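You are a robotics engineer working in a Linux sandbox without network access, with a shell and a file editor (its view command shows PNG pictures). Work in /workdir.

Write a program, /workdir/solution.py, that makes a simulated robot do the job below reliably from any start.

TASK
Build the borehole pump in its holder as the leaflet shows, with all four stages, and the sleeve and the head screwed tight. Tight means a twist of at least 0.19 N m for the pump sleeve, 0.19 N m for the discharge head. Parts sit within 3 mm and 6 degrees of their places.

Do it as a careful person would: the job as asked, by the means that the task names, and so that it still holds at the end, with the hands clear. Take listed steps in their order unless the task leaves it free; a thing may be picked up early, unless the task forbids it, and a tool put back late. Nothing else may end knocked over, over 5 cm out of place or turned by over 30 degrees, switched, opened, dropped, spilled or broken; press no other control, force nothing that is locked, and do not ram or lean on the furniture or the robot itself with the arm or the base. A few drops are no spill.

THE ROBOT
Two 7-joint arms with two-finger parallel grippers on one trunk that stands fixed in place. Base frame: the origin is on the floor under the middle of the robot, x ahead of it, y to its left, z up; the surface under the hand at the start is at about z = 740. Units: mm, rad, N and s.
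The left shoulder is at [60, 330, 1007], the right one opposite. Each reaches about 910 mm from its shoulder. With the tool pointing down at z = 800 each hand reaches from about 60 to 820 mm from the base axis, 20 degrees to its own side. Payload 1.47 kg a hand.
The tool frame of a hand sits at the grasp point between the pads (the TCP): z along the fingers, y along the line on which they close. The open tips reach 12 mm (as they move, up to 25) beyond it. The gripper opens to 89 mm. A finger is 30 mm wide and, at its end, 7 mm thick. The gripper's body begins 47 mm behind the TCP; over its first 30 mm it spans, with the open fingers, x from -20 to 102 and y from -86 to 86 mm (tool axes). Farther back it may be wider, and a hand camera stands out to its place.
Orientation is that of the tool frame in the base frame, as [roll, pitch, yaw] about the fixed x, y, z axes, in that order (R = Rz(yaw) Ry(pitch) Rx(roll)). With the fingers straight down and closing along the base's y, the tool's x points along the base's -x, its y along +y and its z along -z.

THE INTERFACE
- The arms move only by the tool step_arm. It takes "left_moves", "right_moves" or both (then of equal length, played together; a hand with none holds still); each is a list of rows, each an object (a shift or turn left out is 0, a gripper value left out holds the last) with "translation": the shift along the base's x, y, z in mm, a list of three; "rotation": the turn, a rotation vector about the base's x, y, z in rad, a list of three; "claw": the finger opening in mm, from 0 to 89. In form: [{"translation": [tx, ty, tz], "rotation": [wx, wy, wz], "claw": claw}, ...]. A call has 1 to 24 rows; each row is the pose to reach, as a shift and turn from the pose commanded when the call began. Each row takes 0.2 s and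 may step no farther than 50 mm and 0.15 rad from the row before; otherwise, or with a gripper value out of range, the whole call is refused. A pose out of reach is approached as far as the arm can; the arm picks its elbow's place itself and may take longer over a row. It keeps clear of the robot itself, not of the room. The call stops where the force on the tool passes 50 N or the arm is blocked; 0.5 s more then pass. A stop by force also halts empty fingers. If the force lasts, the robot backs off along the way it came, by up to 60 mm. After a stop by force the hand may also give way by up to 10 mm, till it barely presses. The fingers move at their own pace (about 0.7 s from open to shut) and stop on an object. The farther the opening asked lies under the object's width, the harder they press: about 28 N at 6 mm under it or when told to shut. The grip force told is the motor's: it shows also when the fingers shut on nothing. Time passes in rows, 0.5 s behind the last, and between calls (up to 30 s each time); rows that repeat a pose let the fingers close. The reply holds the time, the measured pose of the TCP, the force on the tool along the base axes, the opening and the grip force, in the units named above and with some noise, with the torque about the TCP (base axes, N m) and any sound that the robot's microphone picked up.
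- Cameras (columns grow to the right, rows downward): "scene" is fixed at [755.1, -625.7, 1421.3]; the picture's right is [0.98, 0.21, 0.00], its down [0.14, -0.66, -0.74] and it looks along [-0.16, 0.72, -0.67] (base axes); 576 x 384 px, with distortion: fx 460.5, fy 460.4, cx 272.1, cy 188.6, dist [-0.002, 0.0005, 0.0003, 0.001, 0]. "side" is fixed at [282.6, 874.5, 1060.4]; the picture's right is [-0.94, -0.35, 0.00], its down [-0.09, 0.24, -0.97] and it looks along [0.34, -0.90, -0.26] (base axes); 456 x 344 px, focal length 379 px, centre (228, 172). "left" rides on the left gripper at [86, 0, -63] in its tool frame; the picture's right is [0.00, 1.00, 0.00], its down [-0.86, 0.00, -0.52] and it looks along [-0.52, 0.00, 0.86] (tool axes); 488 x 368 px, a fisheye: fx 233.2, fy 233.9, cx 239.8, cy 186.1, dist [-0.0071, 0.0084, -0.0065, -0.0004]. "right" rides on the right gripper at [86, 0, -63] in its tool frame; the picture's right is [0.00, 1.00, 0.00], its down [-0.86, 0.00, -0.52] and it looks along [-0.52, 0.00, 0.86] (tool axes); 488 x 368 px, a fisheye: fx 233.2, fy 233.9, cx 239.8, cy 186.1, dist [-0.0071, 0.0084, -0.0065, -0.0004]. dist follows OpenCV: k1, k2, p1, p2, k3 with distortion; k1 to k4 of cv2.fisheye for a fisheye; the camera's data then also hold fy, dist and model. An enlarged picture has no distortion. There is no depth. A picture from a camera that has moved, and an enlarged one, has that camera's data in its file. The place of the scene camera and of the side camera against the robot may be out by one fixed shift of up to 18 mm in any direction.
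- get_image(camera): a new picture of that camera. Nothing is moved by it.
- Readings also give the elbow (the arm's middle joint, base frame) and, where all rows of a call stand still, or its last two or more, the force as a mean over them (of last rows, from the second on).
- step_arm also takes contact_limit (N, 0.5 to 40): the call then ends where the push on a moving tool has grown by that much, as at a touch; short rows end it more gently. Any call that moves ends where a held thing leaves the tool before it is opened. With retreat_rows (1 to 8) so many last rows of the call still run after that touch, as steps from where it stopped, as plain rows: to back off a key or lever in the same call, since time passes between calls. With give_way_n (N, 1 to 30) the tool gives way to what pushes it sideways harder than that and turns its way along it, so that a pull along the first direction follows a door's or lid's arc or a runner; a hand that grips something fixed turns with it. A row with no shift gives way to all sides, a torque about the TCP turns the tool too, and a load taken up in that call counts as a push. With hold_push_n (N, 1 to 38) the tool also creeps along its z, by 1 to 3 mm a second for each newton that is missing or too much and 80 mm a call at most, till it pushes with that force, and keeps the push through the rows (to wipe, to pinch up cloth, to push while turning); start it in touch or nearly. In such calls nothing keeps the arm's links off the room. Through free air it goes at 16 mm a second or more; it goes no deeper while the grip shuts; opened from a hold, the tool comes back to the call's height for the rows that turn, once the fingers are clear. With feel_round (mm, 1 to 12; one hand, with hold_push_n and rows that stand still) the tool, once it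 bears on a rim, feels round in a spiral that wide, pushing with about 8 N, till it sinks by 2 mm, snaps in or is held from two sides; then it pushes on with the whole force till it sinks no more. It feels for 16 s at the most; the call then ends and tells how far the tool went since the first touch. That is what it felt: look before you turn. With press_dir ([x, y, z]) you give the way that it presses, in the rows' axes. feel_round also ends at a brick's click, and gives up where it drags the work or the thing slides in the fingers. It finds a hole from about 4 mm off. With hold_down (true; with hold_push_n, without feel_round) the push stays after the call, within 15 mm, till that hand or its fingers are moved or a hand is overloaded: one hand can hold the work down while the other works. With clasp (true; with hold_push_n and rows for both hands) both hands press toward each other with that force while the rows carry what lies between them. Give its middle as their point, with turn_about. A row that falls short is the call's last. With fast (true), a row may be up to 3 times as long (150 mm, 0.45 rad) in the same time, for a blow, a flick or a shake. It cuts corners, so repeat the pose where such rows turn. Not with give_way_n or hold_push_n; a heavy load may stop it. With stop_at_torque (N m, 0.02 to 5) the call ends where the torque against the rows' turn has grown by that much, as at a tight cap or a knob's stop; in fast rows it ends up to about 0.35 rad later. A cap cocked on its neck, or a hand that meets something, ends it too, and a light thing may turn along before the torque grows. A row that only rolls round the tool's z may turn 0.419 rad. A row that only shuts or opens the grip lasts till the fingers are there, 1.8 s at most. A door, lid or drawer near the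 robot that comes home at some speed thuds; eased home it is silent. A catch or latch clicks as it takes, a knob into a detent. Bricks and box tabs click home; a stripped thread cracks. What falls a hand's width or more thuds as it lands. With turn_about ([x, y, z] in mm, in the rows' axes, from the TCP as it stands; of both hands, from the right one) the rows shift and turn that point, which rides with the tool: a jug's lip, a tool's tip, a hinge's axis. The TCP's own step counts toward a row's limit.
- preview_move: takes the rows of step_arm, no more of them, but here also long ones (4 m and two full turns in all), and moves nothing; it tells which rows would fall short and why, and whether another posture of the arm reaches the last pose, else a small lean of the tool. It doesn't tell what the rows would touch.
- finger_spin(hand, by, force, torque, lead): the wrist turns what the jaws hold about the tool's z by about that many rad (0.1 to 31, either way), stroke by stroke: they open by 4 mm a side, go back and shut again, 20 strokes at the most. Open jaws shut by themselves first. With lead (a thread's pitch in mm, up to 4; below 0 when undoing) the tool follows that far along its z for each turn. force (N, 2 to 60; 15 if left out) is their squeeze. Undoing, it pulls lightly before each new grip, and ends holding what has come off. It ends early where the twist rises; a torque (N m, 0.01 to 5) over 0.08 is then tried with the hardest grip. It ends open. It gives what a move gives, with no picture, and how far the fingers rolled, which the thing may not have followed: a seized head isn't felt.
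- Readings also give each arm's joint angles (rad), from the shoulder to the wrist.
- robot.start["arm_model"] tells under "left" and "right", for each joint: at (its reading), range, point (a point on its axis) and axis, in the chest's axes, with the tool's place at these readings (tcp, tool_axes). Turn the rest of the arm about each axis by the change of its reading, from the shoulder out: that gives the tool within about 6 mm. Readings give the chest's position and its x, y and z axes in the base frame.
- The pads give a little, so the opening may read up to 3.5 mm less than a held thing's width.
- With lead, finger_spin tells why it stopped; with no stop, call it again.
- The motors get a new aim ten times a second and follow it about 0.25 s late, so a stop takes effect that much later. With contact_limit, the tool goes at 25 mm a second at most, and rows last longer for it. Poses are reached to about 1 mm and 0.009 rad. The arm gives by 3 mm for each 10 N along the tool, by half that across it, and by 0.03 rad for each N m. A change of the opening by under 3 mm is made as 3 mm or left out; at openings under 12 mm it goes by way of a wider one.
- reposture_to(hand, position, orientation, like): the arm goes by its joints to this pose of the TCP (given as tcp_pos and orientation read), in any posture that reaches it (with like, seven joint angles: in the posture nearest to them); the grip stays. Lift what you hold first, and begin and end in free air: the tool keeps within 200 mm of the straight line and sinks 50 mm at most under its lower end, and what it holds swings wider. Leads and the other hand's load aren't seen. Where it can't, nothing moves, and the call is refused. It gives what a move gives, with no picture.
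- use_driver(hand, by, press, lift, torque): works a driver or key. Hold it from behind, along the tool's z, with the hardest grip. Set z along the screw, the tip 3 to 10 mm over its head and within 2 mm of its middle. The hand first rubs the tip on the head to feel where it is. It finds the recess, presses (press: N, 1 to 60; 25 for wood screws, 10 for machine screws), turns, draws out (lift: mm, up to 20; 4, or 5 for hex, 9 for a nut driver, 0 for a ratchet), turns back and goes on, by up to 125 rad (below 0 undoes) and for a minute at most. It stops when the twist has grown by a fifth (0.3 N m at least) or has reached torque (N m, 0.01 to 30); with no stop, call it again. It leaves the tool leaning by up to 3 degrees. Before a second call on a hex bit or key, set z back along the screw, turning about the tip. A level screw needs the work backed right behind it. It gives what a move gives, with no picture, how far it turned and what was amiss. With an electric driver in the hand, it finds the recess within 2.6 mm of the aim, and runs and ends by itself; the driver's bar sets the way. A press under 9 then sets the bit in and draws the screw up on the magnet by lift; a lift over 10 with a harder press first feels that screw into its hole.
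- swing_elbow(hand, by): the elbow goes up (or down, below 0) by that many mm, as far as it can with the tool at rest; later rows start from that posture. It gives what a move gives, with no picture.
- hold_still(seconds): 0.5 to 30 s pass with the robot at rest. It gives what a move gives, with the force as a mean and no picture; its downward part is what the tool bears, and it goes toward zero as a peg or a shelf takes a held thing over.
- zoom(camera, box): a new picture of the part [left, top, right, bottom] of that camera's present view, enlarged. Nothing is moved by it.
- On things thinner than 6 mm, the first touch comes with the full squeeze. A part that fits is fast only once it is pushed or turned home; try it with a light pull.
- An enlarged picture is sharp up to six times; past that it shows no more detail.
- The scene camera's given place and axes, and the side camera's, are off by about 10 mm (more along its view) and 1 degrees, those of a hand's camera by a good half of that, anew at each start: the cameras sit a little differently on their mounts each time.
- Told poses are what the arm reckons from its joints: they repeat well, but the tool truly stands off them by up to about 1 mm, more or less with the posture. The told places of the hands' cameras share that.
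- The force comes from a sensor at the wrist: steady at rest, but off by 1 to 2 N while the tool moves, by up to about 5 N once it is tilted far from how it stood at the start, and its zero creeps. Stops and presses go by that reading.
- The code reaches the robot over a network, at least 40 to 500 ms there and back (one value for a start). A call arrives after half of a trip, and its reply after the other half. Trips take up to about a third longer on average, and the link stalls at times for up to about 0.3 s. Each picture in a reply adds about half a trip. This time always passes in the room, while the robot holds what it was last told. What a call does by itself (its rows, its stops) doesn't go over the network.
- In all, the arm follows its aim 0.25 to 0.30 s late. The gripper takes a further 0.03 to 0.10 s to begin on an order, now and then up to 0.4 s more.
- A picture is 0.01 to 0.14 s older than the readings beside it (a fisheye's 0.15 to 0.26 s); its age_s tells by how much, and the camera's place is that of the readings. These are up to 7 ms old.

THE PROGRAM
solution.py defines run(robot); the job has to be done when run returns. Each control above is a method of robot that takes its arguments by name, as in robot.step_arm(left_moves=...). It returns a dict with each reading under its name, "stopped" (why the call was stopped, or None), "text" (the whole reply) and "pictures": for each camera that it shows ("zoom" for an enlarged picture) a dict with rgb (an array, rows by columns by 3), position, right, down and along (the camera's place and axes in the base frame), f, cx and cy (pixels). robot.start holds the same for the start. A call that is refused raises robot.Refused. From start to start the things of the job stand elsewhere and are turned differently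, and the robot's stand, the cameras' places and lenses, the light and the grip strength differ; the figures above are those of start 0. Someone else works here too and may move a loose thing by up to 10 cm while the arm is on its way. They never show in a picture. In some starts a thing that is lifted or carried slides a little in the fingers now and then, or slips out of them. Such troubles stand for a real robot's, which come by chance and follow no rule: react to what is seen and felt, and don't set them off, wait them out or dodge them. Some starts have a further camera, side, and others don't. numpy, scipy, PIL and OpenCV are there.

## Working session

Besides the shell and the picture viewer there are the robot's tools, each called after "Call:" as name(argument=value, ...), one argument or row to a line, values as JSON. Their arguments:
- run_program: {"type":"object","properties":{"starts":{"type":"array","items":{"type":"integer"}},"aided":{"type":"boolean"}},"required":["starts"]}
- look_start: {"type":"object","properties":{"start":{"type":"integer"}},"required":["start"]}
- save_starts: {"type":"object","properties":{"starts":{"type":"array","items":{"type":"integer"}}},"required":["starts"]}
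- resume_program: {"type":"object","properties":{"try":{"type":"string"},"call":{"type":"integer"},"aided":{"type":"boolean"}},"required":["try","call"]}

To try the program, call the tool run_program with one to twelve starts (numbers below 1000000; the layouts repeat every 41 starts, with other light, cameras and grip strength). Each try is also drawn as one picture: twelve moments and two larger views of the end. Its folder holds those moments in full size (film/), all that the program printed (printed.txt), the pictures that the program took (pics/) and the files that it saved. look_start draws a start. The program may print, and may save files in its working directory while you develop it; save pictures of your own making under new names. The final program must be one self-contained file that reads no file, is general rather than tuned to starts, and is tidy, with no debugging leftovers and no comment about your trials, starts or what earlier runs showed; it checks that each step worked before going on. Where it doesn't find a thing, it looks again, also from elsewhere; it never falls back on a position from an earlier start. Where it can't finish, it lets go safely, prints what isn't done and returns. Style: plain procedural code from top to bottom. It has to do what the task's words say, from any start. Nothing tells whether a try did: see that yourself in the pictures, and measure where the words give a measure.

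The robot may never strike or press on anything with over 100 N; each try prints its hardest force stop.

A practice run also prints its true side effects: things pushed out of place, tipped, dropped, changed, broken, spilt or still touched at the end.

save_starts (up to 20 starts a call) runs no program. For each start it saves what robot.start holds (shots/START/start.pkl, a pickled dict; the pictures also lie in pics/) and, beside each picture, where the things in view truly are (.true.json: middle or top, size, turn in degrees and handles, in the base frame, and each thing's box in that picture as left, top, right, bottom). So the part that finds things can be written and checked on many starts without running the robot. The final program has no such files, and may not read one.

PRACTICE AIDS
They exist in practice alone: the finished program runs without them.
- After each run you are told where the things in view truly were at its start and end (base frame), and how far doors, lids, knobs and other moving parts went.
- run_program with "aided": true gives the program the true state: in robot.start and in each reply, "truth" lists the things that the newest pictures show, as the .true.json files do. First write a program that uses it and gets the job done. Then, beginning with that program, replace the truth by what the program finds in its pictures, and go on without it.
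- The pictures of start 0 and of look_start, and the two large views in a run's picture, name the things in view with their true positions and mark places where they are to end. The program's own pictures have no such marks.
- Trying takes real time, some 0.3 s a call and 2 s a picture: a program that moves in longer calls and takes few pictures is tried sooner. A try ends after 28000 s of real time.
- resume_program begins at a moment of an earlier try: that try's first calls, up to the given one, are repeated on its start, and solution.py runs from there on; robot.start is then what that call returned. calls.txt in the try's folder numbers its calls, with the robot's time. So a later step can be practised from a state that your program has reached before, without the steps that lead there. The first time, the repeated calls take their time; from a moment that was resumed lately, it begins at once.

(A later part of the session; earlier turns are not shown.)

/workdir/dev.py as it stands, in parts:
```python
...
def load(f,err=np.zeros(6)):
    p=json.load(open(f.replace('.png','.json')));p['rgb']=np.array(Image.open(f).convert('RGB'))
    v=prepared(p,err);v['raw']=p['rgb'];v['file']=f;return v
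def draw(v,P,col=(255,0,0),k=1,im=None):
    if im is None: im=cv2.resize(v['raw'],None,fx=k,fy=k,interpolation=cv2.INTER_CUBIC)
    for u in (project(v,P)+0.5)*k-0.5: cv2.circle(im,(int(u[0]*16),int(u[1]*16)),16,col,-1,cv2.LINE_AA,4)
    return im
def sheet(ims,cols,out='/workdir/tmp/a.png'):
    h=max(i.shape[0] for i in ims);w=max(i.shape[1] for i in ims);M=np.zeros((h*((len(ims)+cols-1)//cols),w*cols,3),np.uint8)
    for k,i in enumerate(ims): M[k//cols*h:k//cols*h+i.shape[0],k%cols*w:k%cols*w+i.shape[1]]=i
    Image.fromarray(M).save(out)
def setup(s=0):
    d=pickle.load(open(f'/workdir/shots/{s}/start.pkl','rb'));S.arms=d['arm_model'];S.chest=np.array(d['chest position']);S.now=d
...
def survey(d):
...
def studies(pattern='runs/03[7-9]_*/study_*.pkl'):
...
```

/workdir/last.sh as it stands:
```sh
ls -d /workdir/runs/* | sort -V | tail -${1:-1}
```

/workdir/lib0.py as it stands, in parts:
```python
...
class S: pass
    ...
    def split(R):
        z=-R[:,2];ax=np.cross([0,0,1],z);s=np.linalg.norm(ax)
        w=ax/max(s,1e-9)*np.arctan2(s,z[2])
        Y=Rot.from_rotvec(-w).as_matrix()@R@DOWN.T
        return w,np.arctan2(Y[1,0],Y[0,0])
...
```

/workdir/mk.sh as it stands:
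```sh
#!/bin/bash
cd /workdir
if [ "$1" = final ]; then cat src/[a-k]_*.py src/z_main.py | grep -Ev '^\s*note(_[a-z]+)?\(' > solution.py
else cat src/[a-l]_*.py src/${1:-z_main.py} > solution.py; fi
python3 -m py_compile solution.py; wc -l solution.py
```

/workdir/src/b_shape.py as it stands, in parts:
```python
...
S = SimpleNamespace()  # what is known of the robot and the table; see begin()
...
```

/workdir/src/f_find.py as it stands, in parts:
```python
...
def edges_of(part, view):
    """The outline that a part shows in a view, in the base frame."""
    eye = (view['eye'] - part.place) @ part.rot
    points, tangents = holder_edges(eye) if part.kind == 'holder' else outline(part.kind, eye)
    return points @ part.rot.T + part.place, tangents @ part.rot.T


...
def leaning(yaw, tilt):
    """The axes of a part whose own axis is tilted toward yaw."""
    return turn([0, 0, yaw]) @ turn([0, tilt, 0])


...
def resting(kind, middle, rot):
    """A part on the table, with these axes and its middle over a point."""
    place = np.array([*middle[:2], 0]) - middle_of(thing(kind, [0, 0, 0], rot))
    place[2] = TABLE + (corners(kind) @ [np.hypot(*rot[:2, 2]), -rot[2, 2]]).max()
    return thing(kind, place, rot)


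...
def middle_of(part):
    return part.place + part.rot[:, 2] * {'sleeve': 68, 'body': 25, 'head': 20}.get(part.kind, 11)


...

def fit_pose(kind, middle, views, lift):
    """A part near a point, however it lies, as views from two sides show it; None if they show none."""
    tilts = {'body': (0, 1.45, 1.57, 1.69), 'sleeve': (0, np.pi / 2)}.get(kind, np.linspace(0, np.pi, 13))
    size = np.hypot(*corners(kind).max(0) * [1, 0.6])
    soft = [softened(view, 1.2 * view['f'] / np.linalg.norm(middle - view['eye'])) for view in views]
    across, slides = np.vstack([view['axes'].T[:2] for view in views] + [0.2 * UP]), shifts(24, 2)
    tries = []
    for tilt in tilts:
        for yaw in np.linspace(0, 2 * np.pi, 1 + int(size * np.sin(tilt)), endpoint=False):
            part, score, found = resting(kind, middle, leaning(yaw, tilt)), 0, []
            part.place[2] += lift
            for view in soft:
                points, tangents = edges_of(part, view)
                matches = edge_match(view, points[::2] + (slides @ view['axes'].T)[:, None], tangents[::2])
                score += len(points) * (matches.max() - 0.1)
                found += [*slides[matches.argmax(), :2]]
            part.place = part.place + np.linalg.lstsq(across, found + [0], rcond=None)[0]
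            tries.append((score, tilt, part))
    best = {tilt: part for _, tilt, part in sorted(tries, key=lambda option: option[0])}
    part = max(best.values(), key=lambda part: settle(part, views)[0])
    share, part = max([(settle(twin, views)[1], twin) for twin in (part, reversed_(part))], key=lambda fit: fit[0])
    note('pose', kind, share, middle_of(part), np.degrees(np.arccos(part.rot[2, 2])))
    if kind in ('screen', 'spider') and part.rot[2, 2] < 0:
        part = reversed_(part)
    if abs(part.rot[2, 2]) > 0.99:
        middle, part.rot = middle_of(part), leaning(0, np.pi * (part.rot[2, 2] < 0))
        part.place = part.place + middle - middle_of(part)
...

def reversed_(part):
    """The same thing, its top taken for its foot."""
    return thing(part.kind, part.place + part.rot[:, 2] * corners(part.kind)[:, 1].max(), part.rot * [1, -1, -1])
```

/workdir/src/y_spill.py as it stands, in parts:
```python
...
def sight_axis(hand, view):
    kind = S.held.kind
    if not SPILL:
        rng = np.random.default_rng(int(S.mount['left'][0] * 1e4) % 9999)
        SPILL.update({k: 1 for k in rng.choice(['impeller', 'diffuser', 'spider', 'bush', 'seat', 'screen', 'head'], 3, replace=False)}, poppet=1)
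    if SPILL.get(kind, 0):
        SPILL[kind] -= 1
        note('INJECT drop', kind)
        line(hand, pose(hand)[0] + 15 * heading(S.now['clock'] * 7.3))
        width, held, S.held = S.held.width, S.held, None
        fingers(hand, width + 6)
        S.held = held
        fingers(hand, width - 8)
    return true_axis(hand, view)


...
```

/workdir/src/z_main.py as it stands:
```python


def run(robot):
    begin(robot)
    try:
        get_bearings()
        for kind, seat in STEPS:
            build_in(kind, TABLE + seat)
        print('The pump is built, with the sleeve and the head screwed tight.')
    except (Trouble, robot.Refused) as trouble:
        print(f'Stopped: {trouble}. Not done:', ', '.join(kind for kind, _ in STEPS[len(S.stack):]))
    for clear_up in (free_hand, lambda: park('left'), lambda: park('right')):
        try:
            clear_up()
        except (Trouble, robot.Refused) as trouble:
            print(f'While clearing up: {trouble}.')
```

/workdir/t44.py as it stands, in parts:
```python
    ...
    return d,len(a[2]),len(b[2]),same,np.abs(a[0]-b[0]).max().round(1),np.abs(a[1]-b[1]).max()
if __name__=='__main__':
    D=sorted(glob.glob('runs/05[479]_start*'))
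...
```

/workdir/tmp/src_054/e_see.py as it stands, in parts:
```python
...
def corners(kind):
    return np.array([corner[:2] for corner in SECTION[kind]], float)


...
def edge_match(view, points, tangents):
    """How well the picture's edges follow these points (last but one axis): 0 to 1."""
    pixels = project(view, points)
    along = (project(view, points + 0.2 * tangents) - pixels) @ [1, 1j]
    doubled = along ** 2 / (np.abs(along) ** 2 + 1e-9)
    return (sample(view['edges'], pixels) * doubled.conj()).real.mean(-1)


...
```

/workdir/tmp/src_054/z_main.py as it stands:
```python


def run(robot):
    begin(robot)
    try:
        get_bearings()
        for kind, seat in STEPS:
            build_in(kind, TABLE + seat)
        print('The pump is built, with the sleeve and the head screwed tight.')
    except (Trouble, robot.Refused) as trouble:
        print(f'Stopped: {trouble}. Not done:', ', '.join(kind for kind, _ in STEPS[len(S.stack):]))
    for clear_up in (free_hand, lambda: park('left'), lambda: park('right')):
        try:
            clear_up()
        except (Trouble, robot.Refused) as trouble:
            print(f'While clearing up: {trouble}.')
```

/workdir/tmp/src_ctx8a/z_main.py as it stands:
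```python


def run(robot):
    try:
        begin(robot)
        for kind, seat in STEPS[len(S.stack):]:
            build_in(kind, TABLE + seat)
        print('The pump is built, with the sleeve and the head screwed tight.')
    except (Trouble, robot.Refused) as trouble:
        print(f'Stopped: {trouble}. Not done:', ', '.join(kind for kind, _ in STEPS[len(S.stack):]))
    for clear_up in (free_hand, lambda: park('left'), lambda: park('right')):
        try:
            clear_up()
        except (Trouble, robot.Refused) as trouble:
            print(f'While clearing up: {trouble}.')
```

```bash
cd /workdir && for f in $(./last.sh 3); do echo $f; grep "across\|UP\|TROUBLE\|grip\|REFUSED" $f/notes.txt | sed 's/3.141592653589793/pi/' | cut -c1-110; grep -c thud $f/trace.txt; done
```

```text
/workdir/runs/064_start250
141 across sleeve 3.34 right (pi, 58) 1.2 True True
160 grip sleeve 58.0 [ 0.1  -0.17  0.36] 31.68
206 UP1 1.0 [([389.0, -91.0, 808.0], 0)]
226 grip sleeve 58.0 [0.81 0.11 0.19] 0.32
262 UP2 1.0 [([391.0, -90.0, 808.0], 0)]
295 grip sleeve 58.0 [ 0.73 -0.24  0.35] 34.09
313 across sleeve 0.58 left (pi, 58) 1.2 True True
330 grip sleeve 56.8 [ 0.06 -0.36 -0.62] 20.97
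355 UP1 -1.0 [([390.0, -91.0, 808.0], 180)]
355 across sleeve 3.82 left (pi, 58) 2.2 False True
371 grip sleeve 57.2 [ 0.07 -0.04  0.36] 53.75
393 grip sleeve 56.8 [0.01 0.14 0.44] 32.6
430 UP2 1.0 [([391.0, -90.0, 808.0], 0)]
0
/workdir/runs/064_start100003
113 across sleeve 3.08 right (pi, 58) 1.2 True True
127 grip sleeve 58.0 [ 0.17  0.48 -0.74] 31.56
163 UP1 1.0 [([391.0, -90.0, 808.0], 0)]
178 grip sleeve 58.0 [-0.16  0.37  0.09] 0.21
207 UP2 1.0 [([391.0, -89.0, 808.0], 0)]
234 grip sleeve 58.0 [ 0.17 -0.41  0.05] 34.49
250 across sleeve 0.55 left (pi, 58) 1.2 True True
262 grip sleeve 56.8 [-0.45  0.43  0.18] 21.26
284 UP1 -1.0 []
284 across sleeve 3.82 left (pi, 58) 2.2 False True
295 grip sleeve 57.2 [-0.26  0.44  0.16] 53.69
312 grip sleeve 56.8 [-0.59  0.18  0.34] 33.0
342 UP2 1.0 [([390.0, -90.0, 808.0], 0)]
0
/workdir/runs/064_start100006
124 across sleeve 0.63 right (pi, 58) 1.4 True True
280 TROUBLE the sleeve is no longer where it was
398 TROUBLE the sleeve is not found
0
```

```bash
cd /workdir && awk '$1>85' runs/064_start100006/notes.txt | cut -c1-170 | head -40; grep zoom runs/064_start100006/calls.txt | awk '$2>120 && $2<230' | paste -sd' ' | cut -c1-900; cat t35.py
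```

```text
92 mount left [-5.45 -2.44  3.09 -0.29  0.42  1.22] [569.63 -20.82 740.  ] [0.95 0.88 0.88 0.87 0.93]
92 [('head', 0.91), ('impeller', 0.9), ('screen', 0.88), ('impeller', 0.87), ('impeller', 0.85), ('seat', 0.83), ('spider', 0.82), ('diffuser', 0.82), ('diffuser', 0.82),
111 locate sleeve 0.72 0.73 [-1.15 -0.81 -0.  ]
111 label 0.0
124 locate sleeve 0.71 0.72 [-0.56  0.44  0.  ]
124 label -0.09
124 across sleeve 0.63 right (3.141592653589793, 58) 1.4 True True
134 locate sleeve 0.05 0.05 [-8.97 -0.28 -0.  ]
144 missing 0 ['sleeve']
144 stray sleeve [(array([ 568. , -166. ,  768.9]), 0.54136238134797)]
162 pose sleeve 0.58 [ 571.04 -173.78  757.98] 91.41
201 missing 40 ['sleeve']
201 stray sleeve [(array([ 572. , -172. ,  768.9]), 0.6406092461731505)]
221 pose sleeve 0.57 [ 571.17 -173.45  758.08] 91.41
261 missing -40 ['sleeve']
261 stray sleeve [(array([ 570. , -168. ,  768.9]), 0.5804357927990711)]
280 pose sleeve 0.58 [ 571.12 -173.46  757.96] 91.5
280 TROUBLE the sleeve is no longer where it was
319 missing 40 ['sleeve']
319 stray sleeve [(array([ 572. , -173. ,  768.9]), 0.6578231501331396)]
337 pose sleeve 0.57 [ 570.79 -173.39  757.96] 88.46
378 missing -40 ['sleeve']
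378 stray sleeve [(array([ 570. , -168. ,  768.9]), 0.5855013707570582)]
398 pose sleeve 0.57 [ 571.1  -173.45  757.79] 88.5
398 TROUBLE the sleeve is not found
78 124.9 s zoom 83 134.3 s zoom 88 145.1 s zoom 92 154.1 s zoom 97 162.8 s zoom 102 172.9 s zoom 105 176.4 s zoom 108 180.2 s zoom 111 183.7 s zoom 115 190.5 s zoom 118 194.3 s zoom 121 198.6 s zoom 124 202.0 s zoom 128 213.0 s zoom 133 221.5 s zoom
from dev import *
d=sys.argv[1];lo,hi=map(float,sys.argv[2:4])
calls=[(int(l.split()[0]),float(l.split()[1])) for l in open(f'{d}/calls.txt') if 'zoom' in l and 'refused' not in l.lower()]
fs=sorted(glob.glob(f'{d}/pics/*zoom.png'),key=lambda f:int(os.path.basename(f).split('_')[0]))
ims=[]
for (n,t),f in zip(calls,fs):
    if lo<=n<=hi:
        im=np.array(Image.open(f).convert('RGB'));cv2.putText(im,f'{n} {t}',(5,20),0,0.7,(255,0,0),2);ims.append(im)
sheet(ims,4)
```

```bash
cd /workdir && cat > t47.py <<'EOF'
from dev import *
import dev
def note(*a): print(*a)
dev.note=note
d='runs/064_start100006';setup(0)
V=survey(d)
calls=[int(l.split()[0]) for l in open(f'{d}/calls.txt') if 'zoom' in l]
fs=dict(zip(calls,sorted(glob.glob(f'{d}/pics/*zoom.png'),key=lambda f:int(os.path.basename(f).split('_')[0]))))
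tr={int(l.split()[0]):l.split()[3] for l in open(d+'/trace.txt')}
views=[load(fs[n],S.mount['left' if tr[n-2]=='l' else 'right']) for n in (92,97)]
print([v['eye'] for v in views],[tr[n-2] for n in (92,97)])
true=resting('sleeve',[569,-168],leaning(np.radians(-39+90),np.pi/2))
for yaw in (-39,51):
    t=resting('sleeve',[569,-168],leaning(np.radians(yaw),np.pi/2));print(yaw,[edge_match(v,*edges_of(t,v)) for v in views])
old=dev.settle
def spy(part,vs):
    a=middle_of(part);r=old(part,vs);print(a,middle_of(part),part.rot[:,2],r);spy.p=part;return r
dev.settle=spy
p=fit_pose('sleeve',np.array([568,-166,768.9]),views,0)
t=max([resting('sleeve',[569,-168],leaning(np.radians(y),np.pi/2)) for y in (-39,51)],key=lambda t:edge_match(views[0],*edges_of(t,views[0])))
sheet([draw(v,edges_of(t,v)[0],(0,255,0),im=draw(v,edges_of(spy.p,v)[0])) for v in views],2)
EOF
python3 t47.py
```

```text
[array([ 552.69,    4.86, 1010.7 ]), array([ 665.77, -308.12, 1010.19])] ['r', 'r']
-39 [np.float64(-0.07821707792613145), np.float64(-0.11503718881716711)]
51 [np.float64(0.6067050848004166), np.float64(0.6204050854030356)]
[ 571.43 -173.36  759.99] [ 571.   -173.92  757.56] [-0.62 -0.79  0.03] (np.float64(105.6265550650761), np.float64(0.5673011230254853))
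[ 575.53 -143.47  804.27] [ 574.64 -141.3   804.86] [0.01 0.   1.  ] (np.float64(-105.57247996234227), np.float64(0.02801571632897914))
[ 571.   -173.92  757.56] [ 571.06 -173.9   757.67] [-0.62 -0.79  0.02] (np.float64(103.72538742416913), np.float64(0.5630365687773552))
[ 571.   -173.92  757.56] [ 570.93 -173.86  757.52] [ 0.62  0.79 -0.03] (np.float64(104.26819241507812), np.float64(0.5702972246958729))
pose sleeve 0.5702972246958729 [ 570.93 -173.86  757.52] 91.45836386959495
```

View /workdir/tmp/a.png

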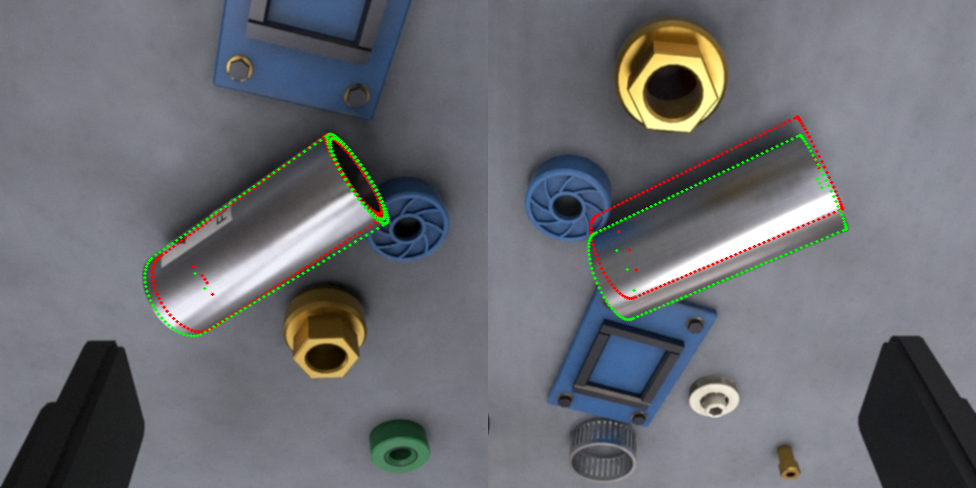

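```bash
cd /workdir && cp src/f_find.py tmp/f_find_old.py && python3 - <<'EOF'
def sub(f,a,b):
    s=open(f).read();assert s.count(a)==1,(f,a,s.count(a));open(f,'w').write(s.replace(a,b))
sub('src/f_find.py','''def fit_pose(kind, middle, views, lift):''','''def best_offset(part, views, offsets):
    """How many edge points bear the part out at the best of these offsets, and that offset."""
    scores = sum(len(points) * (edge_match(view, points[::2] + offsets[:, None], tangents[::2]) - 0.1)
                 for view in views for points, tangents in [edges_of(part, view)])
    return scores.max(), offsets[scores.argmax()]


def fit_pose(kind, middle, views, lift):''')
sub('src/f_find.py','''            part, score, found = resting(kind, middle, leaning(yaw, tilt)), 0, []
            part.place[2] += lift
            for view in soft:
                points, tangents = edges_of(part, view)
                matches = edge_match(view, points[::2] + (slides @ view['axes'].T)[:, None], tangents[::2])
                score += len(points) * (matches.max() - 0.1)
                found += [*slides[matches.argmax(), :2]]
            part.place = part.place + np.linalg.lstsq(across, found + [0], rcond=None)[0]
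            tries.append((score, tilt, part))
''','''            part = resting(kind, middle, leaning(yaw, tilt))
            part.place[2] += lift
            scores, offsets = zip(*[best_offset(part, [view], slides @ view['axes'].T) for view in soft])
            found = [offset @ view['axes'][:, :2] for view, offset in zip(views, offsets)]
            score, offset = sum(scores), np.linalg.lstsq(across, np.append(found, 0), rcond=None)[0]
            if lift + offset[2] < -6:  # nothing lies sunk in the table
                score, offset = best_offset(part, soft, slides)
            part.place = part.place + offset
            tries.append((score, tilt, part))
''')
EOF
python3 t47.py; cat > t48.py <<'EOF'
from dev import *
import dev,time
from multiprocessing import Pool
new=dev.fit_pose
s=open('tmp/f_find_old.py').read();exec(s[s.index('def fit_pose'):s.index('def reversed_')],vars(dev));old=dev.fit_pose
D=[d for d in studies('runs/0[34]*/study_*.pkl') if d['truth'] and np.linalg.norm((d['truth']['centre']-d['middle'])[:2])<30]
def one(i):
    d=D[i];out=[]
    for f in (old,new):
        t=time.time();p=f(d['kind'],d['middle'],d['views'],0);t=time.time()-t
        if p is None: out.append(('none',t));continue
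        c=p.place+p.rot[:,2]*corners(p.kind)[:,1].max()/2;tilt=np.degrees(np.arccos(np.clip(p.rot[2,2],-1,1)))
        e=np.linalg.norm((c-d['truth']['centre'])[:2]);dt=abs(tilt-d['truth']['tilt'])
        if p.kind in('screen','spider','sleeve'): dt=min(dt,abs(180-tilt-d['truth']['tilt']))
        out.append(('ok' if e<4.5 and dt<15 else f'bad {e:.0f} {dt:.0f}',t))
    return d['kind'],d['file'],out
if __name__=='__main__':
    with Pool(2) as p: R=p.map(one,range(len(D)))
    print(len(R),[sum(r[2][k][0]=='ok' for r in R) for k in (0,1)],[np.mean([r[2][k][1] for r in R]) for k in (0,1)])
    for r in R:
        if any(o[0]!='ok' for o in r[2]): print(r[0],r[1],[o[0] for o in r[2]])
EOF
timeout 560 python3 t48.py
```

```text
[array([ 552.69,    4.86, 1010.7 ]), array([ 665.77, -308.12, 1010.19])] ['r', 'r']
-39 [np.float64(-0.07821707792613145), np.float64(-0.11503718881716711)]
51 [np.float64(0.6067050848004166), np.float64(0.6204050854030356)]
[ 568.  -168.   768.9] [ 568.2  -167.51  769.23] [-0.63 -0.78  0.01] (np.float64(138.2123491168505), np.float64(0.6569840771710543))
[ 575.53 -143.47  804.27] [ 574.64 -141.3   804.86] [0.01 0.   1.  ] (np.float64(-105.57247996234227), np.float64(0.02801571632897914))
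[ 568.2  -167.51  769.23] [ 568.26 -167.46  769.22] [-0.63 -0.78  0.  ] (np.float64(140.7681856736366), np.float64(0.6630560308019405))
[ 568.2  -167.51  769.23] [ 568.27 -167.49  769.24] [ 0.63  0.78 -0.  ] (np.float64(139.3794136941225), np.float64(0.6718127442796206))
pose sleeve 0.6718127442796206 [ 568.27 -167.49  769.24] 90.18997131260615
75 [73, 74] [np.float64(3.6855142529805502), np.float64(5.50986296971639)]
body runs/037_start133/study_586.pkl ['none', 'none']
sleeve runs/039_start166/study_61.pkl ['none', 'ok']
```

```bash
cd /workdir && sed -i "s/\['impeller', 'diffuser', 'spider', 'bush', 'seat', 'screen', 'head'\], 3, replace=False)}, poppet=1)/['impeller', 'diffuser', 'body', 'sleeve', 'bush', 'poppet', 'screen', 'head'], 3, replace=False)})/" src/y_spill.py && grep -n "SPILL.update" src/y_spill.py && ./mk.sh y_spill.py
```

```text
10:        SPILL.update({k: 1 for k in rng.choice(['impeller', 'diffuser', 'body', 'sleeve', 'bush', 'poppet', 'screen', 'head'], 3, replace=False)})
1729 solution.py
```

Call:
run_program(
  starts=[100009,100010,100011,100012,100013,100014,100015,100016],
  aided=true,
)

```text
start 100009: the program ran to its end; ended at 1940 s after 831 calls; force stops 0; side effects: none; picture: runs/065_start100009/film.png
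truly, at the start (base frame, mm): inlet body middle [690.0, -84.0, 813.0], turned -26.0 degrees; inlet screen middle [423.0, 318.0, 752.0], turned -78.0 degrees; stage impeller middle [664.0, 51.0, 749.0], turned 10.0 degrees; stage diffuser middle [397.0, 72.0, 750.0], turned 82.0 degrees; stage impeller middle [609.0, 275.0, 749.0], turned -127.0 degrees; stage diffuser middle [537.0, -214.0, 750.0], turned -131.0 degrees; stage impeller middle [553.0, 127.0, 749.0], turned -168.0 degrees; stage diffuser middle [652.0, -297.0, 750.0], turned 101.0 degrees; stage impeller middle [681.0, 426.0, 749.0], turned 143.0 degrees; stage diffuser middle [807.0, -134.0, 750.0], turned -136.0 degrees; bearing spider middle [521.0, 267.0, 748.0], turned 163.0 degrees; flanged shaft bush middle [374.0, 200.0, 752.0], turned -20.0 degrees; valve seat middle [386.0, -115.0, 749.0], turned -74.0 degrees; valve poppet middle [611.0, -129.0, 754.0], turned 167.0 degrees; pump sleeve middle [453.0, -400.0, 769.0], turned -136.0 degrees; discharge head middle [777.0, -298.0, 762.0], turned -154.0 degrees
truly, at the end (base frame, mm): inlet body middle [570.0, 30.0, 821.0], turned 92.0 degrees; inlet screen middle [570.0, 30.0, 770.0], turned 88.0 degrees; stage impeller middle [570.0, 30.0, 863.0], turned 32.0 degrees; stage diffuser middle [570.0, 30.0, 824.0], turned -173.0 degrees; stage impeller middle [570.0, 30.0, 843.0], turned -28.0 degrees; stage diffuser middle [570.0, 30.0, 844.0], turned -26.0 degrees; stage impeller middle [570.0, 30.0, 803.0], turned 152.0 degrees; stage diffuser middle [571.0, 30.0, 804.0], turned -140.0 degrees; stage impeller middle [570.0, 30.0, 823.0], turned 152.0 degrees; stage diffuser middle [570.0, 30.0, 864.0], turned -164.0 degrees; bearing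 spider middle [570.0, 30.0, 882.0], turned -124.0 degrees; flanged shaft bush middle [570.0, 30.0, 886.0], turned -125.0 degrees; valve seat middle [570.0, 30.0, 899.0], turned 48.0 degrees; valve poppet middle [571.0, 30.0, 915.0], turned -23.0 degrees; pump sleeve middle [570.0, 30.0, 850.0], turned -39.0 degrees; discharge head middle [570.0, 30.0, 932.0], turned -176.0 degrees
Trying again: the screen was not gripped.
Trying again: the impeller slipped out of the fingers.
Trying again: the poppet slipped out of the fingers.
Trying again: the head slipped out of the fingers.
Trying again: the head is no longer where it was.
Trying again: the head is caught on the pump.
The pump is built, with the sleeve and the head screwed tight.

start 100010: the program ran to its end; ended at 1638 s after 1031 calls; force stops 0; side effects: bh head is still touched; picture: runs/065_start100010/film.png
truly, at the start (base frame, mm): inlet body middle [554.0, 82.0, 813.0], turned -10.0 degrees; inlet screen middle [655.0, 445.0, 752.0], turned -1.0 degrees; stage impeller middle [424.0, 311.0, 749.0], turned 158.0 degrees; stage diffuser middle [401.0, -89.0, 750.0], turned 96.0 degrees; stage impeller middle [561.0, 400.0, 749.0], turned 10.0 degrees; stage diffuser middle [491.0, -241.0, 750.0], turned -118.0 degrees; stage impeller middle [451.0, 210.0, 749.0], turned -90.0 degrees; stage diffuser middle [537.0, 304.0, 750.0], turned -173.0 degrees; stage impeller middle [492.0, 485.0, 749.0], turned 12.0 degrees; stage diffuser middle [693.0, 113.0, 750.0], turned 163.0 degrees; bearing spider middle [656.0, 287.0, 748.0], turned -49.0 degrees; flanged shaft bush middle [479.0, 566.0, 752.0], turned 102.0 degrees; valve seat middle [712.0, -140.0, 749.0], turned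 168.0 degrees; valve poppet middle [503.0, -110.0, 754.0], turned -149.0 degrees; pump sleeve middle [408.0, 35.0, 769.0], turned -152.0 degrees; discharge head middle [804.0, -21.0, 762.0], turned -11.0 degrees
truly, at the end (base frame, mm): inlet body middle [570.0, 179.0, 821.0], turned -90.0 degrees; inlet screen middle [570.0, 180.0, 770.0], turned -31.0 degrees; stage impeller middle [569.0, 180.0, 843.0], turned -91.0 degrees; stage diffuser middle [570.0, 179.0, 824.0], turned -128.0 degrees; stage impeller middle [570.0, 179.0, 803.0], turned 89.0 degrees; stage diffuser middle [569.0, 179.0, 864.0], turned -13.0 degrees; stage impeller middle [569.0, 179.0, 863.0], turned -30.0 degrees; stage diffuser middle [569.0, 179.0, 844.0], turned 33.0 degrees; stage impeller middle [570.0, 179.0, 823.0], turned 30.0 degrees; stage diffuser middle [570.0, 180.0, 804.0], turned -90.0 degrees; bearing spider middle [569.0, 179.0, 882.0], turned 42.0 degrees; flanged shaft bush middle [569.0, 179.0, 886.0], turned 145.0 degrees; valve seat middle [569.0, 179.0, 899.0], turned -86.0 degrees; valve poppet middle [569.0, 179.0, 915.0], turned -17.0 degrees; pump sleeve middle [570.0, 179.0, 850.0], turned -19.0 degrees; discharge head middle [-91.0, -209.0, 767.0], turned -10.0 degrees
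Trying again: the impeller slipped out of the fingers.
Trying again: the diffuser slipped out of the fingers.
Trying again: the head slipped out of the fingers.
Trying again: the head is not found.
Trying again: the head is not found.
Trying again: the head is not found.
Trying again: the head is not found.
Trying again: the head is not found.
Trying again: the head is not found.
Trying again: the head is not found.
Trying again: the head is not found.
Stopped: the head could not be built in. Not done: head

start 100011: the program ran to its end; ended at 1355 s after 723 calls; force stops 0; side effects: none; picture: runs/065_start100011/film.png
truly, at the start (base frame, mm): inlet body middle [624.0, 199.0, 813.0], turned -80.0 degrees; inlet screen middle [753.0, -143.0, 752.0], turned -77.0 degrees; stage impeller middle [447.0, 216.0, 749.0], turned -115.0 degrees; stage diffuser middle [482.0, 132.0, 750.0], turned 74.0 degrees; stage impeller middle [630.0, 333.0, 749.0], turned -20.0 degrees; stage diffuser middle [764.0, -268.0, 750.0], turned 21.0 degrees; stage impeller middle [517.0, 207.0, 749.0], turned 2.0 degrees; stage diffuser middle [709.0, 103.0, 750.0], turned 6.0 degrees; stage impeller middle [527.0, 489.0, 749.0], turned 114.0 degrees; stage diffuser middle [433.0, -131.0, 750.0], turned -83.0 degrees; bearing spider middle [760.0, 324.0, 748.0], turned 129.0 degrees; flanged shaft bush middle [580.0, 413.0, 752.0], turned -48.0 degrees; valve seat middle [533.0, 47.0, 749.0], turned -11.0 degrees; valve poppet middle [553.0, -62.0, 754.0], turned 4.0 degrees; pump sleeve middle [656.0, -198.0, 769.0], turned -171.0 degrees; discharge head middle [722.0, -47.0, 762.0], turned 82.0 degrees
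truly, at the end (base frame, mm): inlet body middle [620.0, 79.0, 821.0], turned -88.0 degrees; inlet screen middle [620.0, 80.0, 770.0], turned -89.0 degrees; stage impeller middle [620.0, 79.0, 863.0], turned 152.0 degrees; stage diffuser middle [620.0, 79.0, 804.0], turned 111.0 degrees; stage impeller middle [620.0, 79.0, 823.0], turned 92.0 degrees; stage diffuser middle [620.0, 79.0, 844.0], turned 114.0 degrees; stage impeller middle [620.0, 79.0, 843.0], turned 92.0 degrees; stage diffuser middle [620.0, 79.0, 864.0], turned 116.0 degrees; stage impeller middle [620.0, 79.0, 803.0], turned 152.0 degrees; stage diffuser middle [619.0, 79.0, 824.0], turned 42.0 degrees; bearing spider middle [620.0, 79.0, 882.0], turned 117.0 degrees; flanged shaft bush middle [620.0, 79.0, 886.0], turned 14.0 degrees; valve seat middle [620.0, 79.0, 899.0], turned -24.0 degrees; valve poppet middle [621.0, 79.0, 915.0], turned 93.0 degrees; pump sleeve middle [620.0, 79.0, 850.0], turned -28.0 degrees; discharge head middle [620.0, 79.0, 932.0], turned 168.0 degrees
Trying again: the diffuser slipped out of the fingers.
Trying again: the impeller was not gripped.
Trying again: the poppet slipped out of the fingers.
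Trying again: the head slipped out of the fingers.
The pump is built, with the sleeve and the head screwed tight.

start 100012: the program ran to its end; ended at 1975 s after 709 calls; force stops 0; side effects: none; picture: runs/065_start100012/film.png
truly, at the start (base frame, mm): inlet body middle [463.0, 131.0, 813.0], turned -80.0 degrees; inlet screen middle [371.0, 22.0, 752.0], turned 35.0 degrees; stage impeller middle [707.0, 360.0, 749.0], turned -110.0 degrees; stage diffuser middle [644.0, -138.0, 750.0], turned -10.0 degrees; stage impeller middle [598.0, 398.0, 749.0], turned -18.0 degrees; stage diffuser middle [786.0, -309.0, 750.0], turned 113.0 degrees; stage impeller middle [629.0, 83.0, 749.0], turned -30.0 degrees; stage diffuser middle [561.0, -244.0, 750.0], turned -115.0 degrees; stage impeller middle [666.0, 239.0, 749.0], turned 166.0 degrees; stage diffuser middle [506.0, -398.0, 750.0], turned -47.0 degrees; bearing spider middle [328.0, 170.0, 748.0], turned -108.0 degrees; flanged shaft bush middle [648.0, -75.0, 752.0], turned 15.0 degrees; valve seat middle [350.0, -310.0, 749.0], turned -162.0 degrees; valve poppet middle [503.0, -76.0, 754.0], turned 99.0 degrees; pump sleeve middle [439.0, -127.0, 769.0], turned -52.0 degrees; discharge head middle [733.0, -181.0, 762.0], turned 30.0 degrees
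truly, at the end (base frame, mm): inlet body middle [570.0, -21.0, 821.0], turned -89.0 degrees; inlet screen middle [570.0, -21.0, 770.0], turned 66.0 degrees; stage impeller middle [570.0, -21.0, 843.0], turned -89.0 degrees; stage diffuser middle [571.0, -21.0, 804.0], turned 99.0 degrees; stage impeller middle [570.0, -21.0, 823.0], turned 31.0 degrees; stage diffuser middle [570.0, -20.0, 864.0], turned -154.0 degrees; stage impeller middle [570.0, -21.0, 863.0], turned 152.0 degrees; stage diffuser middle [570.0, -20.0, 844.0], turned 6.0 degrees; stage impeller middle [570.0, -21.0, 803.0], turned -89.0 degrees; stage diffuser middle [570.0, -20.0, 824.0], turned 91.0 degrees; bearing spider middle [570.0, -20.0, 882.0], turned -151.0 degrees; flanged shaft bush middle [570.0, -21.0, 886.0], turned 52.0 degrees; valve seat middle [570.0, -20.0, 899.0], turned 142.0 degrees; valve poppet middle [570.0, -20.0, 915.0], turned 48.0 degrees; pump sleeve middle [570.0, -21.0, 850.0], turned 1.0 degrees; discharge head middle [570.0, -21.0, 935.0], turned 69.0 degrees
Trying again: the impeller slipped out of the fingers.
Trying again: the poppet slipped out of the fingers.
Trying again: the sleeve slipped out of the fingers.
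Trying again: the head slipped out of the fingers.
Trying again: the head is caught on the pump.
Trying again: the head is caught on the pump.
Trying again: the head is caught on the pump.
Trying again: the head is caught on the pump.
Trying again: the head is caught on the pump.
Trying again: the head is caught on the pump.
Trying again: the head is caught on the pump.
Trying again: the head is caught on the pump.
Stopped: the head could not be built in. Not done: head

start 100013: the program ran to its end; ended at 1280 s after 702 calls; force stops 0; side effects: none; picture: runs/065_start100013/film.png
truly, at the start (base frame, mm): inlet body middle [569.0, 244.0, 813.0], turned 160.0 degrees; inlet screen middle [453.0, 396.0, 752.0], turned 157.0 degrees; stage impeller middle [773.0, 208.0, 749.0], turned -145.0 degrees; stage diffuser middle [523.0, 11.0, 750.0], turned -95.0 degrees; stage impeller middle [565.0, 388.0, 749.0], turned 166.0 degrees; stage diffuser middle [796.0, -90.0, 750.0], turned -92.0 degrees; stage impeller middle [684.0, 264.0, 749.0], turned 138.0 degrees; stage diffuser middle [395.0, -30.0, 750.0], turned -80.0 degrees; stage impeller middle [493.0, 288.0, 749.0], turned -92.0 degrees; stage diffuser middle [822.0, -190.0, 750.0], turned -37.0 degrees; bearing spider middle [670.0, 413.0, 748.0], turned 67.0 degrees; flanged shaft bush middle [548.0, 128.0, 752.0], turned 177.0 degrees; valve seat middle [389.0, -158.0, 749.0], turned -107.0 degrees; valve poppet middle [606.0, 48.0, 754.0], turned -144.0 degrees; pump sleeve middle [636.0, -162.0, 769.0], turned 113.0 degrees; discharge head middle [722.0, 46.0, 762.0], turned -70.0 degrees
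truly, at the end (base frame, mm): inlet body middle [620.0, 130.0, 821.0], turned 91.0 degrees; inlet screen middle [620.0, 130.0, 770.0], turned -63.0 degrees; stage impeller middle [620.0, 130.0, 863.0], turned -88.0 degrees; stage diffuser middle [620.0, 130.0, 804.0], turned 20.0 degrees; stage impeller middle [620.0, 130.0, 803.0], turned -90.0 degrees; stage diffuser middle [620.0, 130.0, 864.0], turned -31.0 degrees; stage impeller middle [620.0, 130.0, 823.0], turned -150.0 degrees; stage diffuser middle [620.0, 130.0, 824.0], turned 41.0 degrees; stage impeller middle [620.0, 130.0, 843.0], turned -149.0 degrees; stage diffuser middle [620.0, 130.0, 844.0], turned 20.0 degrees; bearing spider middle [620.0, 131.0, 882.0], turned 165.0 degrees; flanged shaft bush middle [620.0, 130.0, 886.0], turned -153.0 degrees; valve seat middle [620.0, 131.0, 899.0], turned -167.0 degrees; valve poppet middle [620.0, 131.0, 915.0], turned 151.0 degrees; pump sleeve middle [620.0, 130.0, 850.0], turned -25.0 degrees; discharge head middle [620.0, 130.0, 932.0], turned -58.0 degrees
Trying again: the impeller is caught on the pump.
Trying again: the spider slipped out of the fingers.
Trying again: the spider was not gripped.
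Trying again: the bush slipped out of the fingers.
Trying again: the poppet slipped out of the fingers.
Trying again: the sleeve slipped out of the fingers.
The pump is built, with the sleeve and the head screwed tight.

start 100014: the program ran to its end; ended at 2234 s after 1096 calls; force stops 0; side effects: none; picture: runs/065_start100014/film.png
truly, at the start (base frame, mm): inlet body middle [672.0, 220.0, 813.0], turned 139.0 degrees; inlet screen middle [697.0, 341.0, 752.0], turned -139.0 degrees; stage impeller middle [541.0, 264.0, 749.0], turned -146.0 degrees; stage diffuser middle [641.0, 83.0, 750.0], turned -129.0 degrees; stage impeller middle [443.0, 422.0, 749.0], turned -10.0 degrees; stage diffuser middle [523.0, 2.0, 750.0], turned -80.0 degrees; stage impeller middle [445.0, 356.0, 749.0], turned -111.0 degrees; stage diffuser middle [653.0, -81.0, 750.0], turned 98.0 degrees; stage impeller middle [492.0, 121.0, 749.0], turned -3.0 degrees; stage diffuser middle [769.0, -79.0, 750.0], turned 144.0 degrees; bearing spider middle [545.0, 335.0, 748.0], turned -97.0 degrees; flanged shaft bush middle [509.0, 195.0, 752.0], turned 90.0 degrees; valve seat middle [407.0, -213.0, 749.0], turned -30.0 degrees; valve poppet middle [697.0, 3.0, 754.0], turned 143.0 degrees; pump sleeve middle [593.0, -211.0, 769.0], turned -71.0 degrees; discharge head middle [722.0, -214.0, 762.0], turned 22.0 degrees
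truly, at the end (base frame, mm): inlet body middle [570.0, 129.0, 821.0], turned 88.0 degrees; inlet screen middle [570.0, 130.0, 770.0], turned -19.0 degrees; stage impeller middle [570.0, 129.0, 803.0], turned 149.0 degrees; stage diffuser middle [570.0, 129.0, 844.0], turned 1.0 degrees; stage impeller middle [570.0, 129.0, 823.0], turned -91.0 degrees; stage diffuser middle [570.0, 129.0, 804.0], turned 38.0 degrees; stage impeller middle [570.0, 129.0, 843.0], turned -152.0 degrees; stage diffuser middle [570.0, 129.0, 864.0], turned -117.0 degrees; stage impeller middle [570.0, 129.0, 863.0], turned -92.0 degrees; stage diffuser middle [570.0, 129.0, 824.0], turned -172.0 degrees; bearing spider middle [571.0, 129.0, 882.0], turned -5.0 degrees; flanged shaft bush middle [570.0, 129.0, 886.0], turned 169.0 degrees; valve seat middle [570.0, 129.0, 899.0], turned 76.0 degrees; valve poppet middle [570.0, 129.0, 915.0], turned -143.0 degrees; pump sleeve middle [570.0, 129.0, 850.0], turned -28.0 degrees; discharge head middle [570.0, 129.0, 932.0], turned 142.0 degrees
Trying again: the body sits askew in the fingers.
Trying again: the body slipped out of the fingers.
Trying again: the body slipped out of the fingers.
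Trying again: the impeller slipped out of the fingers.
Trying again: the diffuser slipped out of the fingers.
Trying again: the diffuser slipped out of the fingers.
Trying again: the impeller was not gripped.
Trying again: the diffuser slipped out of the fingers.
Trying again: the spider slipped out of the fingers.
Trying again: the bush slipped out of the fingers.
Trying again: the sleeve slipped out of the fingers.
Trying again: the head is caught on the pump.
The pump is built, with the sleeve and the head screwed tight.

start 100015: the program ran to its end; ended at 1185 s after 635 calls; force stops 0; side effects: none; picture: runs/065_start100015/film.png
truly, at the start (base frame, mm): inlet body middle [811.0, -95.0, 813.0], turned 99.0 degrees; inlet screen middle [597.0, 180.0, 752.0], turned -162.0 degrees; stage impeller middle [499.0, 326.0, 749.0], turned -59.0 degrees; stage diffuser middle [302.0, -122.0, 750.0], turned -95.0 degrees; stage impeller middle [658.0, 365.0, 749.0], turned 145.0 degrees; stage diffuser middle [828.0, -253.0, 750.0], turned -177.0 degrees; stage impeller middle [401.0, 82.0, 749.0], turned -124.0 degrees; stage diffuser middle [588.0, -80.0, 750.0], turned -18.0 degrees; stage impeller middle [589.0, 284.0, 749.0], turned -79.0 degrees; stage diffuser middle [473.0, -231.0, 750.0], turned 120.0 degrees; bearing spider middle [351.0, 174.0, 748.0], turned -88.0 degrees; flanged shaft bush middle [517.0, 24.0, 752.0], turned 170.0 degrees; valve seat middle [465.0, -346.0, 749.0], turned 22.0 degrees; valve poppet middle [404.0, -57.0, 754.0], turned 41.0 degrees; pump sleeve middle [690.0, 8.0, 769.0], turned 158.0 degrees; discharge head middle [638.0, -221.0, 762.0], turned -90.0 degrees
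truly, at the end (base frame, mm): inlet body middle [570.0, 31.0, 821.0], turned 92.0 degrees; inlet screen middle [570.0, 31.0, 770.0], turned 128.0 degrees; stage impeller middle [570.0, 31.0, 843.0], turned -29.0 degrees; stage diffuser middle [570.0, 30.0, 844.0], turned -19.0 degrees; stage impeller middle [570.0, 31.0, 823.0], turned 151.0 degrees; stage diffuser middle [570.0, 31.0, 864.0], turned -148.0 degrees; stage impeller middle [570.0, 31.0, 863.0], turned -29.0 degrees; stage diffuser middle [570.0, 30.0, 804.0], turned 60.0 degrees; stage impeller middle [570.0, 31.0, 803.0], turned 31.0 degrees; stage diffuser middle [570.0, 31.0, 824.0], turned -134.0 degrees; bearing spider middle [570.0, 30.0, 882.0], turned 4.0 degrees; flanged shaft bush middle [570.0, 30.0, 886.0], turned -81.0 degrees; valve seat middle [570.0, 30.0, 899.0], turned 141.0 degrees; valve poppet middle [571.0, 30.0, 915.0], turned 160.0 degrees; pump sleeve middle [570.0, 31.0, 850.0], turned -17.0 degrees; discharge head middle [570.0, 31.0, 932.0], turned 109.0 degrees
Trying again: the screen slipped out of the fingers.
Trying again: the bush slipped out of the fingers.
Trying again: the head slipped out of the fingers.
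The pump is built, with the sleeve and the head screwed tight.

start 100016: the program ran to its end; ended at 550 s after 311 calls; force stops 0; side effects: bh screen on the floor; picture: runs/065_start100016/film.png
truly, at the start (base frame, mm): inlet body middle [878.0, -80.0, 813.0], turned 21.0 degrees; inlet screen middle [510.0, 362.0, 752.0], turned 58.0 degrees; stage impeller middle [563.0, 508.0, 749.0], turned -131.0 degrees; stage diffuser middle [614.0, -73.0, 750.0], turned 117.0 degrees; stage impeller middle [703.0, 230.0, 749.0], turned -45.0 degrees; stage diffuser middle [351.0, -205.0, 750.0], turned -112.0 degrees; stage impeller middle [749.0, 10.0, 749.0], turned -36.0 degrees; stage diffuser middle [697.0, -249.0, 750.0], turned 121.0 degrees; stage impeller middle [573.0, 278.0, 749.0], turned -167.0 degrees; stage diffuser middle [526.0, 19.0, 750.0], turned 76.0 degrees; bearing spider middle [528.0, 176.0, 748.0], turned -157.0 degrees; flanged shaft bush middle [696.0, 395.0, 752.0], turned 126.0 degrees; valve seat middle [541.0, -155.0, 749.0], turned 174.0 degrees; valve poppet middle [399.0, 17.0, 754.0], turned -170.0 degrees; pump sleeve middle [741.0, 111.0, 769.0], turned -110.0 degrees; discharge head middle [737.0, -114.0, 762.0], turned -79.0 degrees
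truly, at the end (base frame, mm): inlet body middle [620.0, 79.0, 821.0], turned 90.0 degrees; inlet screen middle [260.0, 176.0, 29.0], turned -107.0 degrees; stage impeller middle [563.0, 508.0, 749.0], turned -131.0 degrees; stage diffuser middle [614.0, -73.0, 750.0], turned 117.0 degrees; stage impeller middle [703.0, 230.0, 749.0], turned -45.0 degrees; stage diffuser middle [351.0, -205.0, 750.0], turned -112.0 degrees; stage impeller middle [749.0, 10.0, 749.0], turned -36.0 degrees; stage diffuser middle [697.0, -249.0, 750.0], turned 121.0 degrees; stage impeller middle [573.0, 278.0, 749.0], turned -167.0 degrees; stage diffuser middle [526.0, 19.0, 750.0], turned 76.0 degrees; bearing spider middle [528.0, 176.0, 748.0], turned -157.0 degrees; flanged shaft bush middle [696.0, 395.0, 752.0], turned 126.0 degrees; valve seat middle [541.0, -155.0, 749.0], turned 174.0 degrees; valve poppet middle [399.0, 17.0, 754.0], turned -170.0 degrees; pump sleeve middle [741.0, 111.0, 769.0], turned -110.0 degrees; discharge head middle [737.0, -114.0, 762.0], turned -79.0 degrees
Trying again: the body sits askew in the fingers.
Trying again: the screen slipped out of the fingers.
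Trying again: there is no way to grip the screen.
Trying again: there is no way to grip the screen.
Trying again: there is no way to grip the screen.
Trying again: there is no way to grip the screen.
Trying again: there is no way to grip the screen.
Trying again: there is no way to grip the screen.
Trying again: there is no way to grip the screen.
Trying again: there is no way to grip the screen.
Stopped: the screen could not be built in. Not done: screen, impeller, diffuser, impeller, diffuser, impeller, diffuser, impeller, diffuser, spider, bush, seat, poppet, sleeve, head
```

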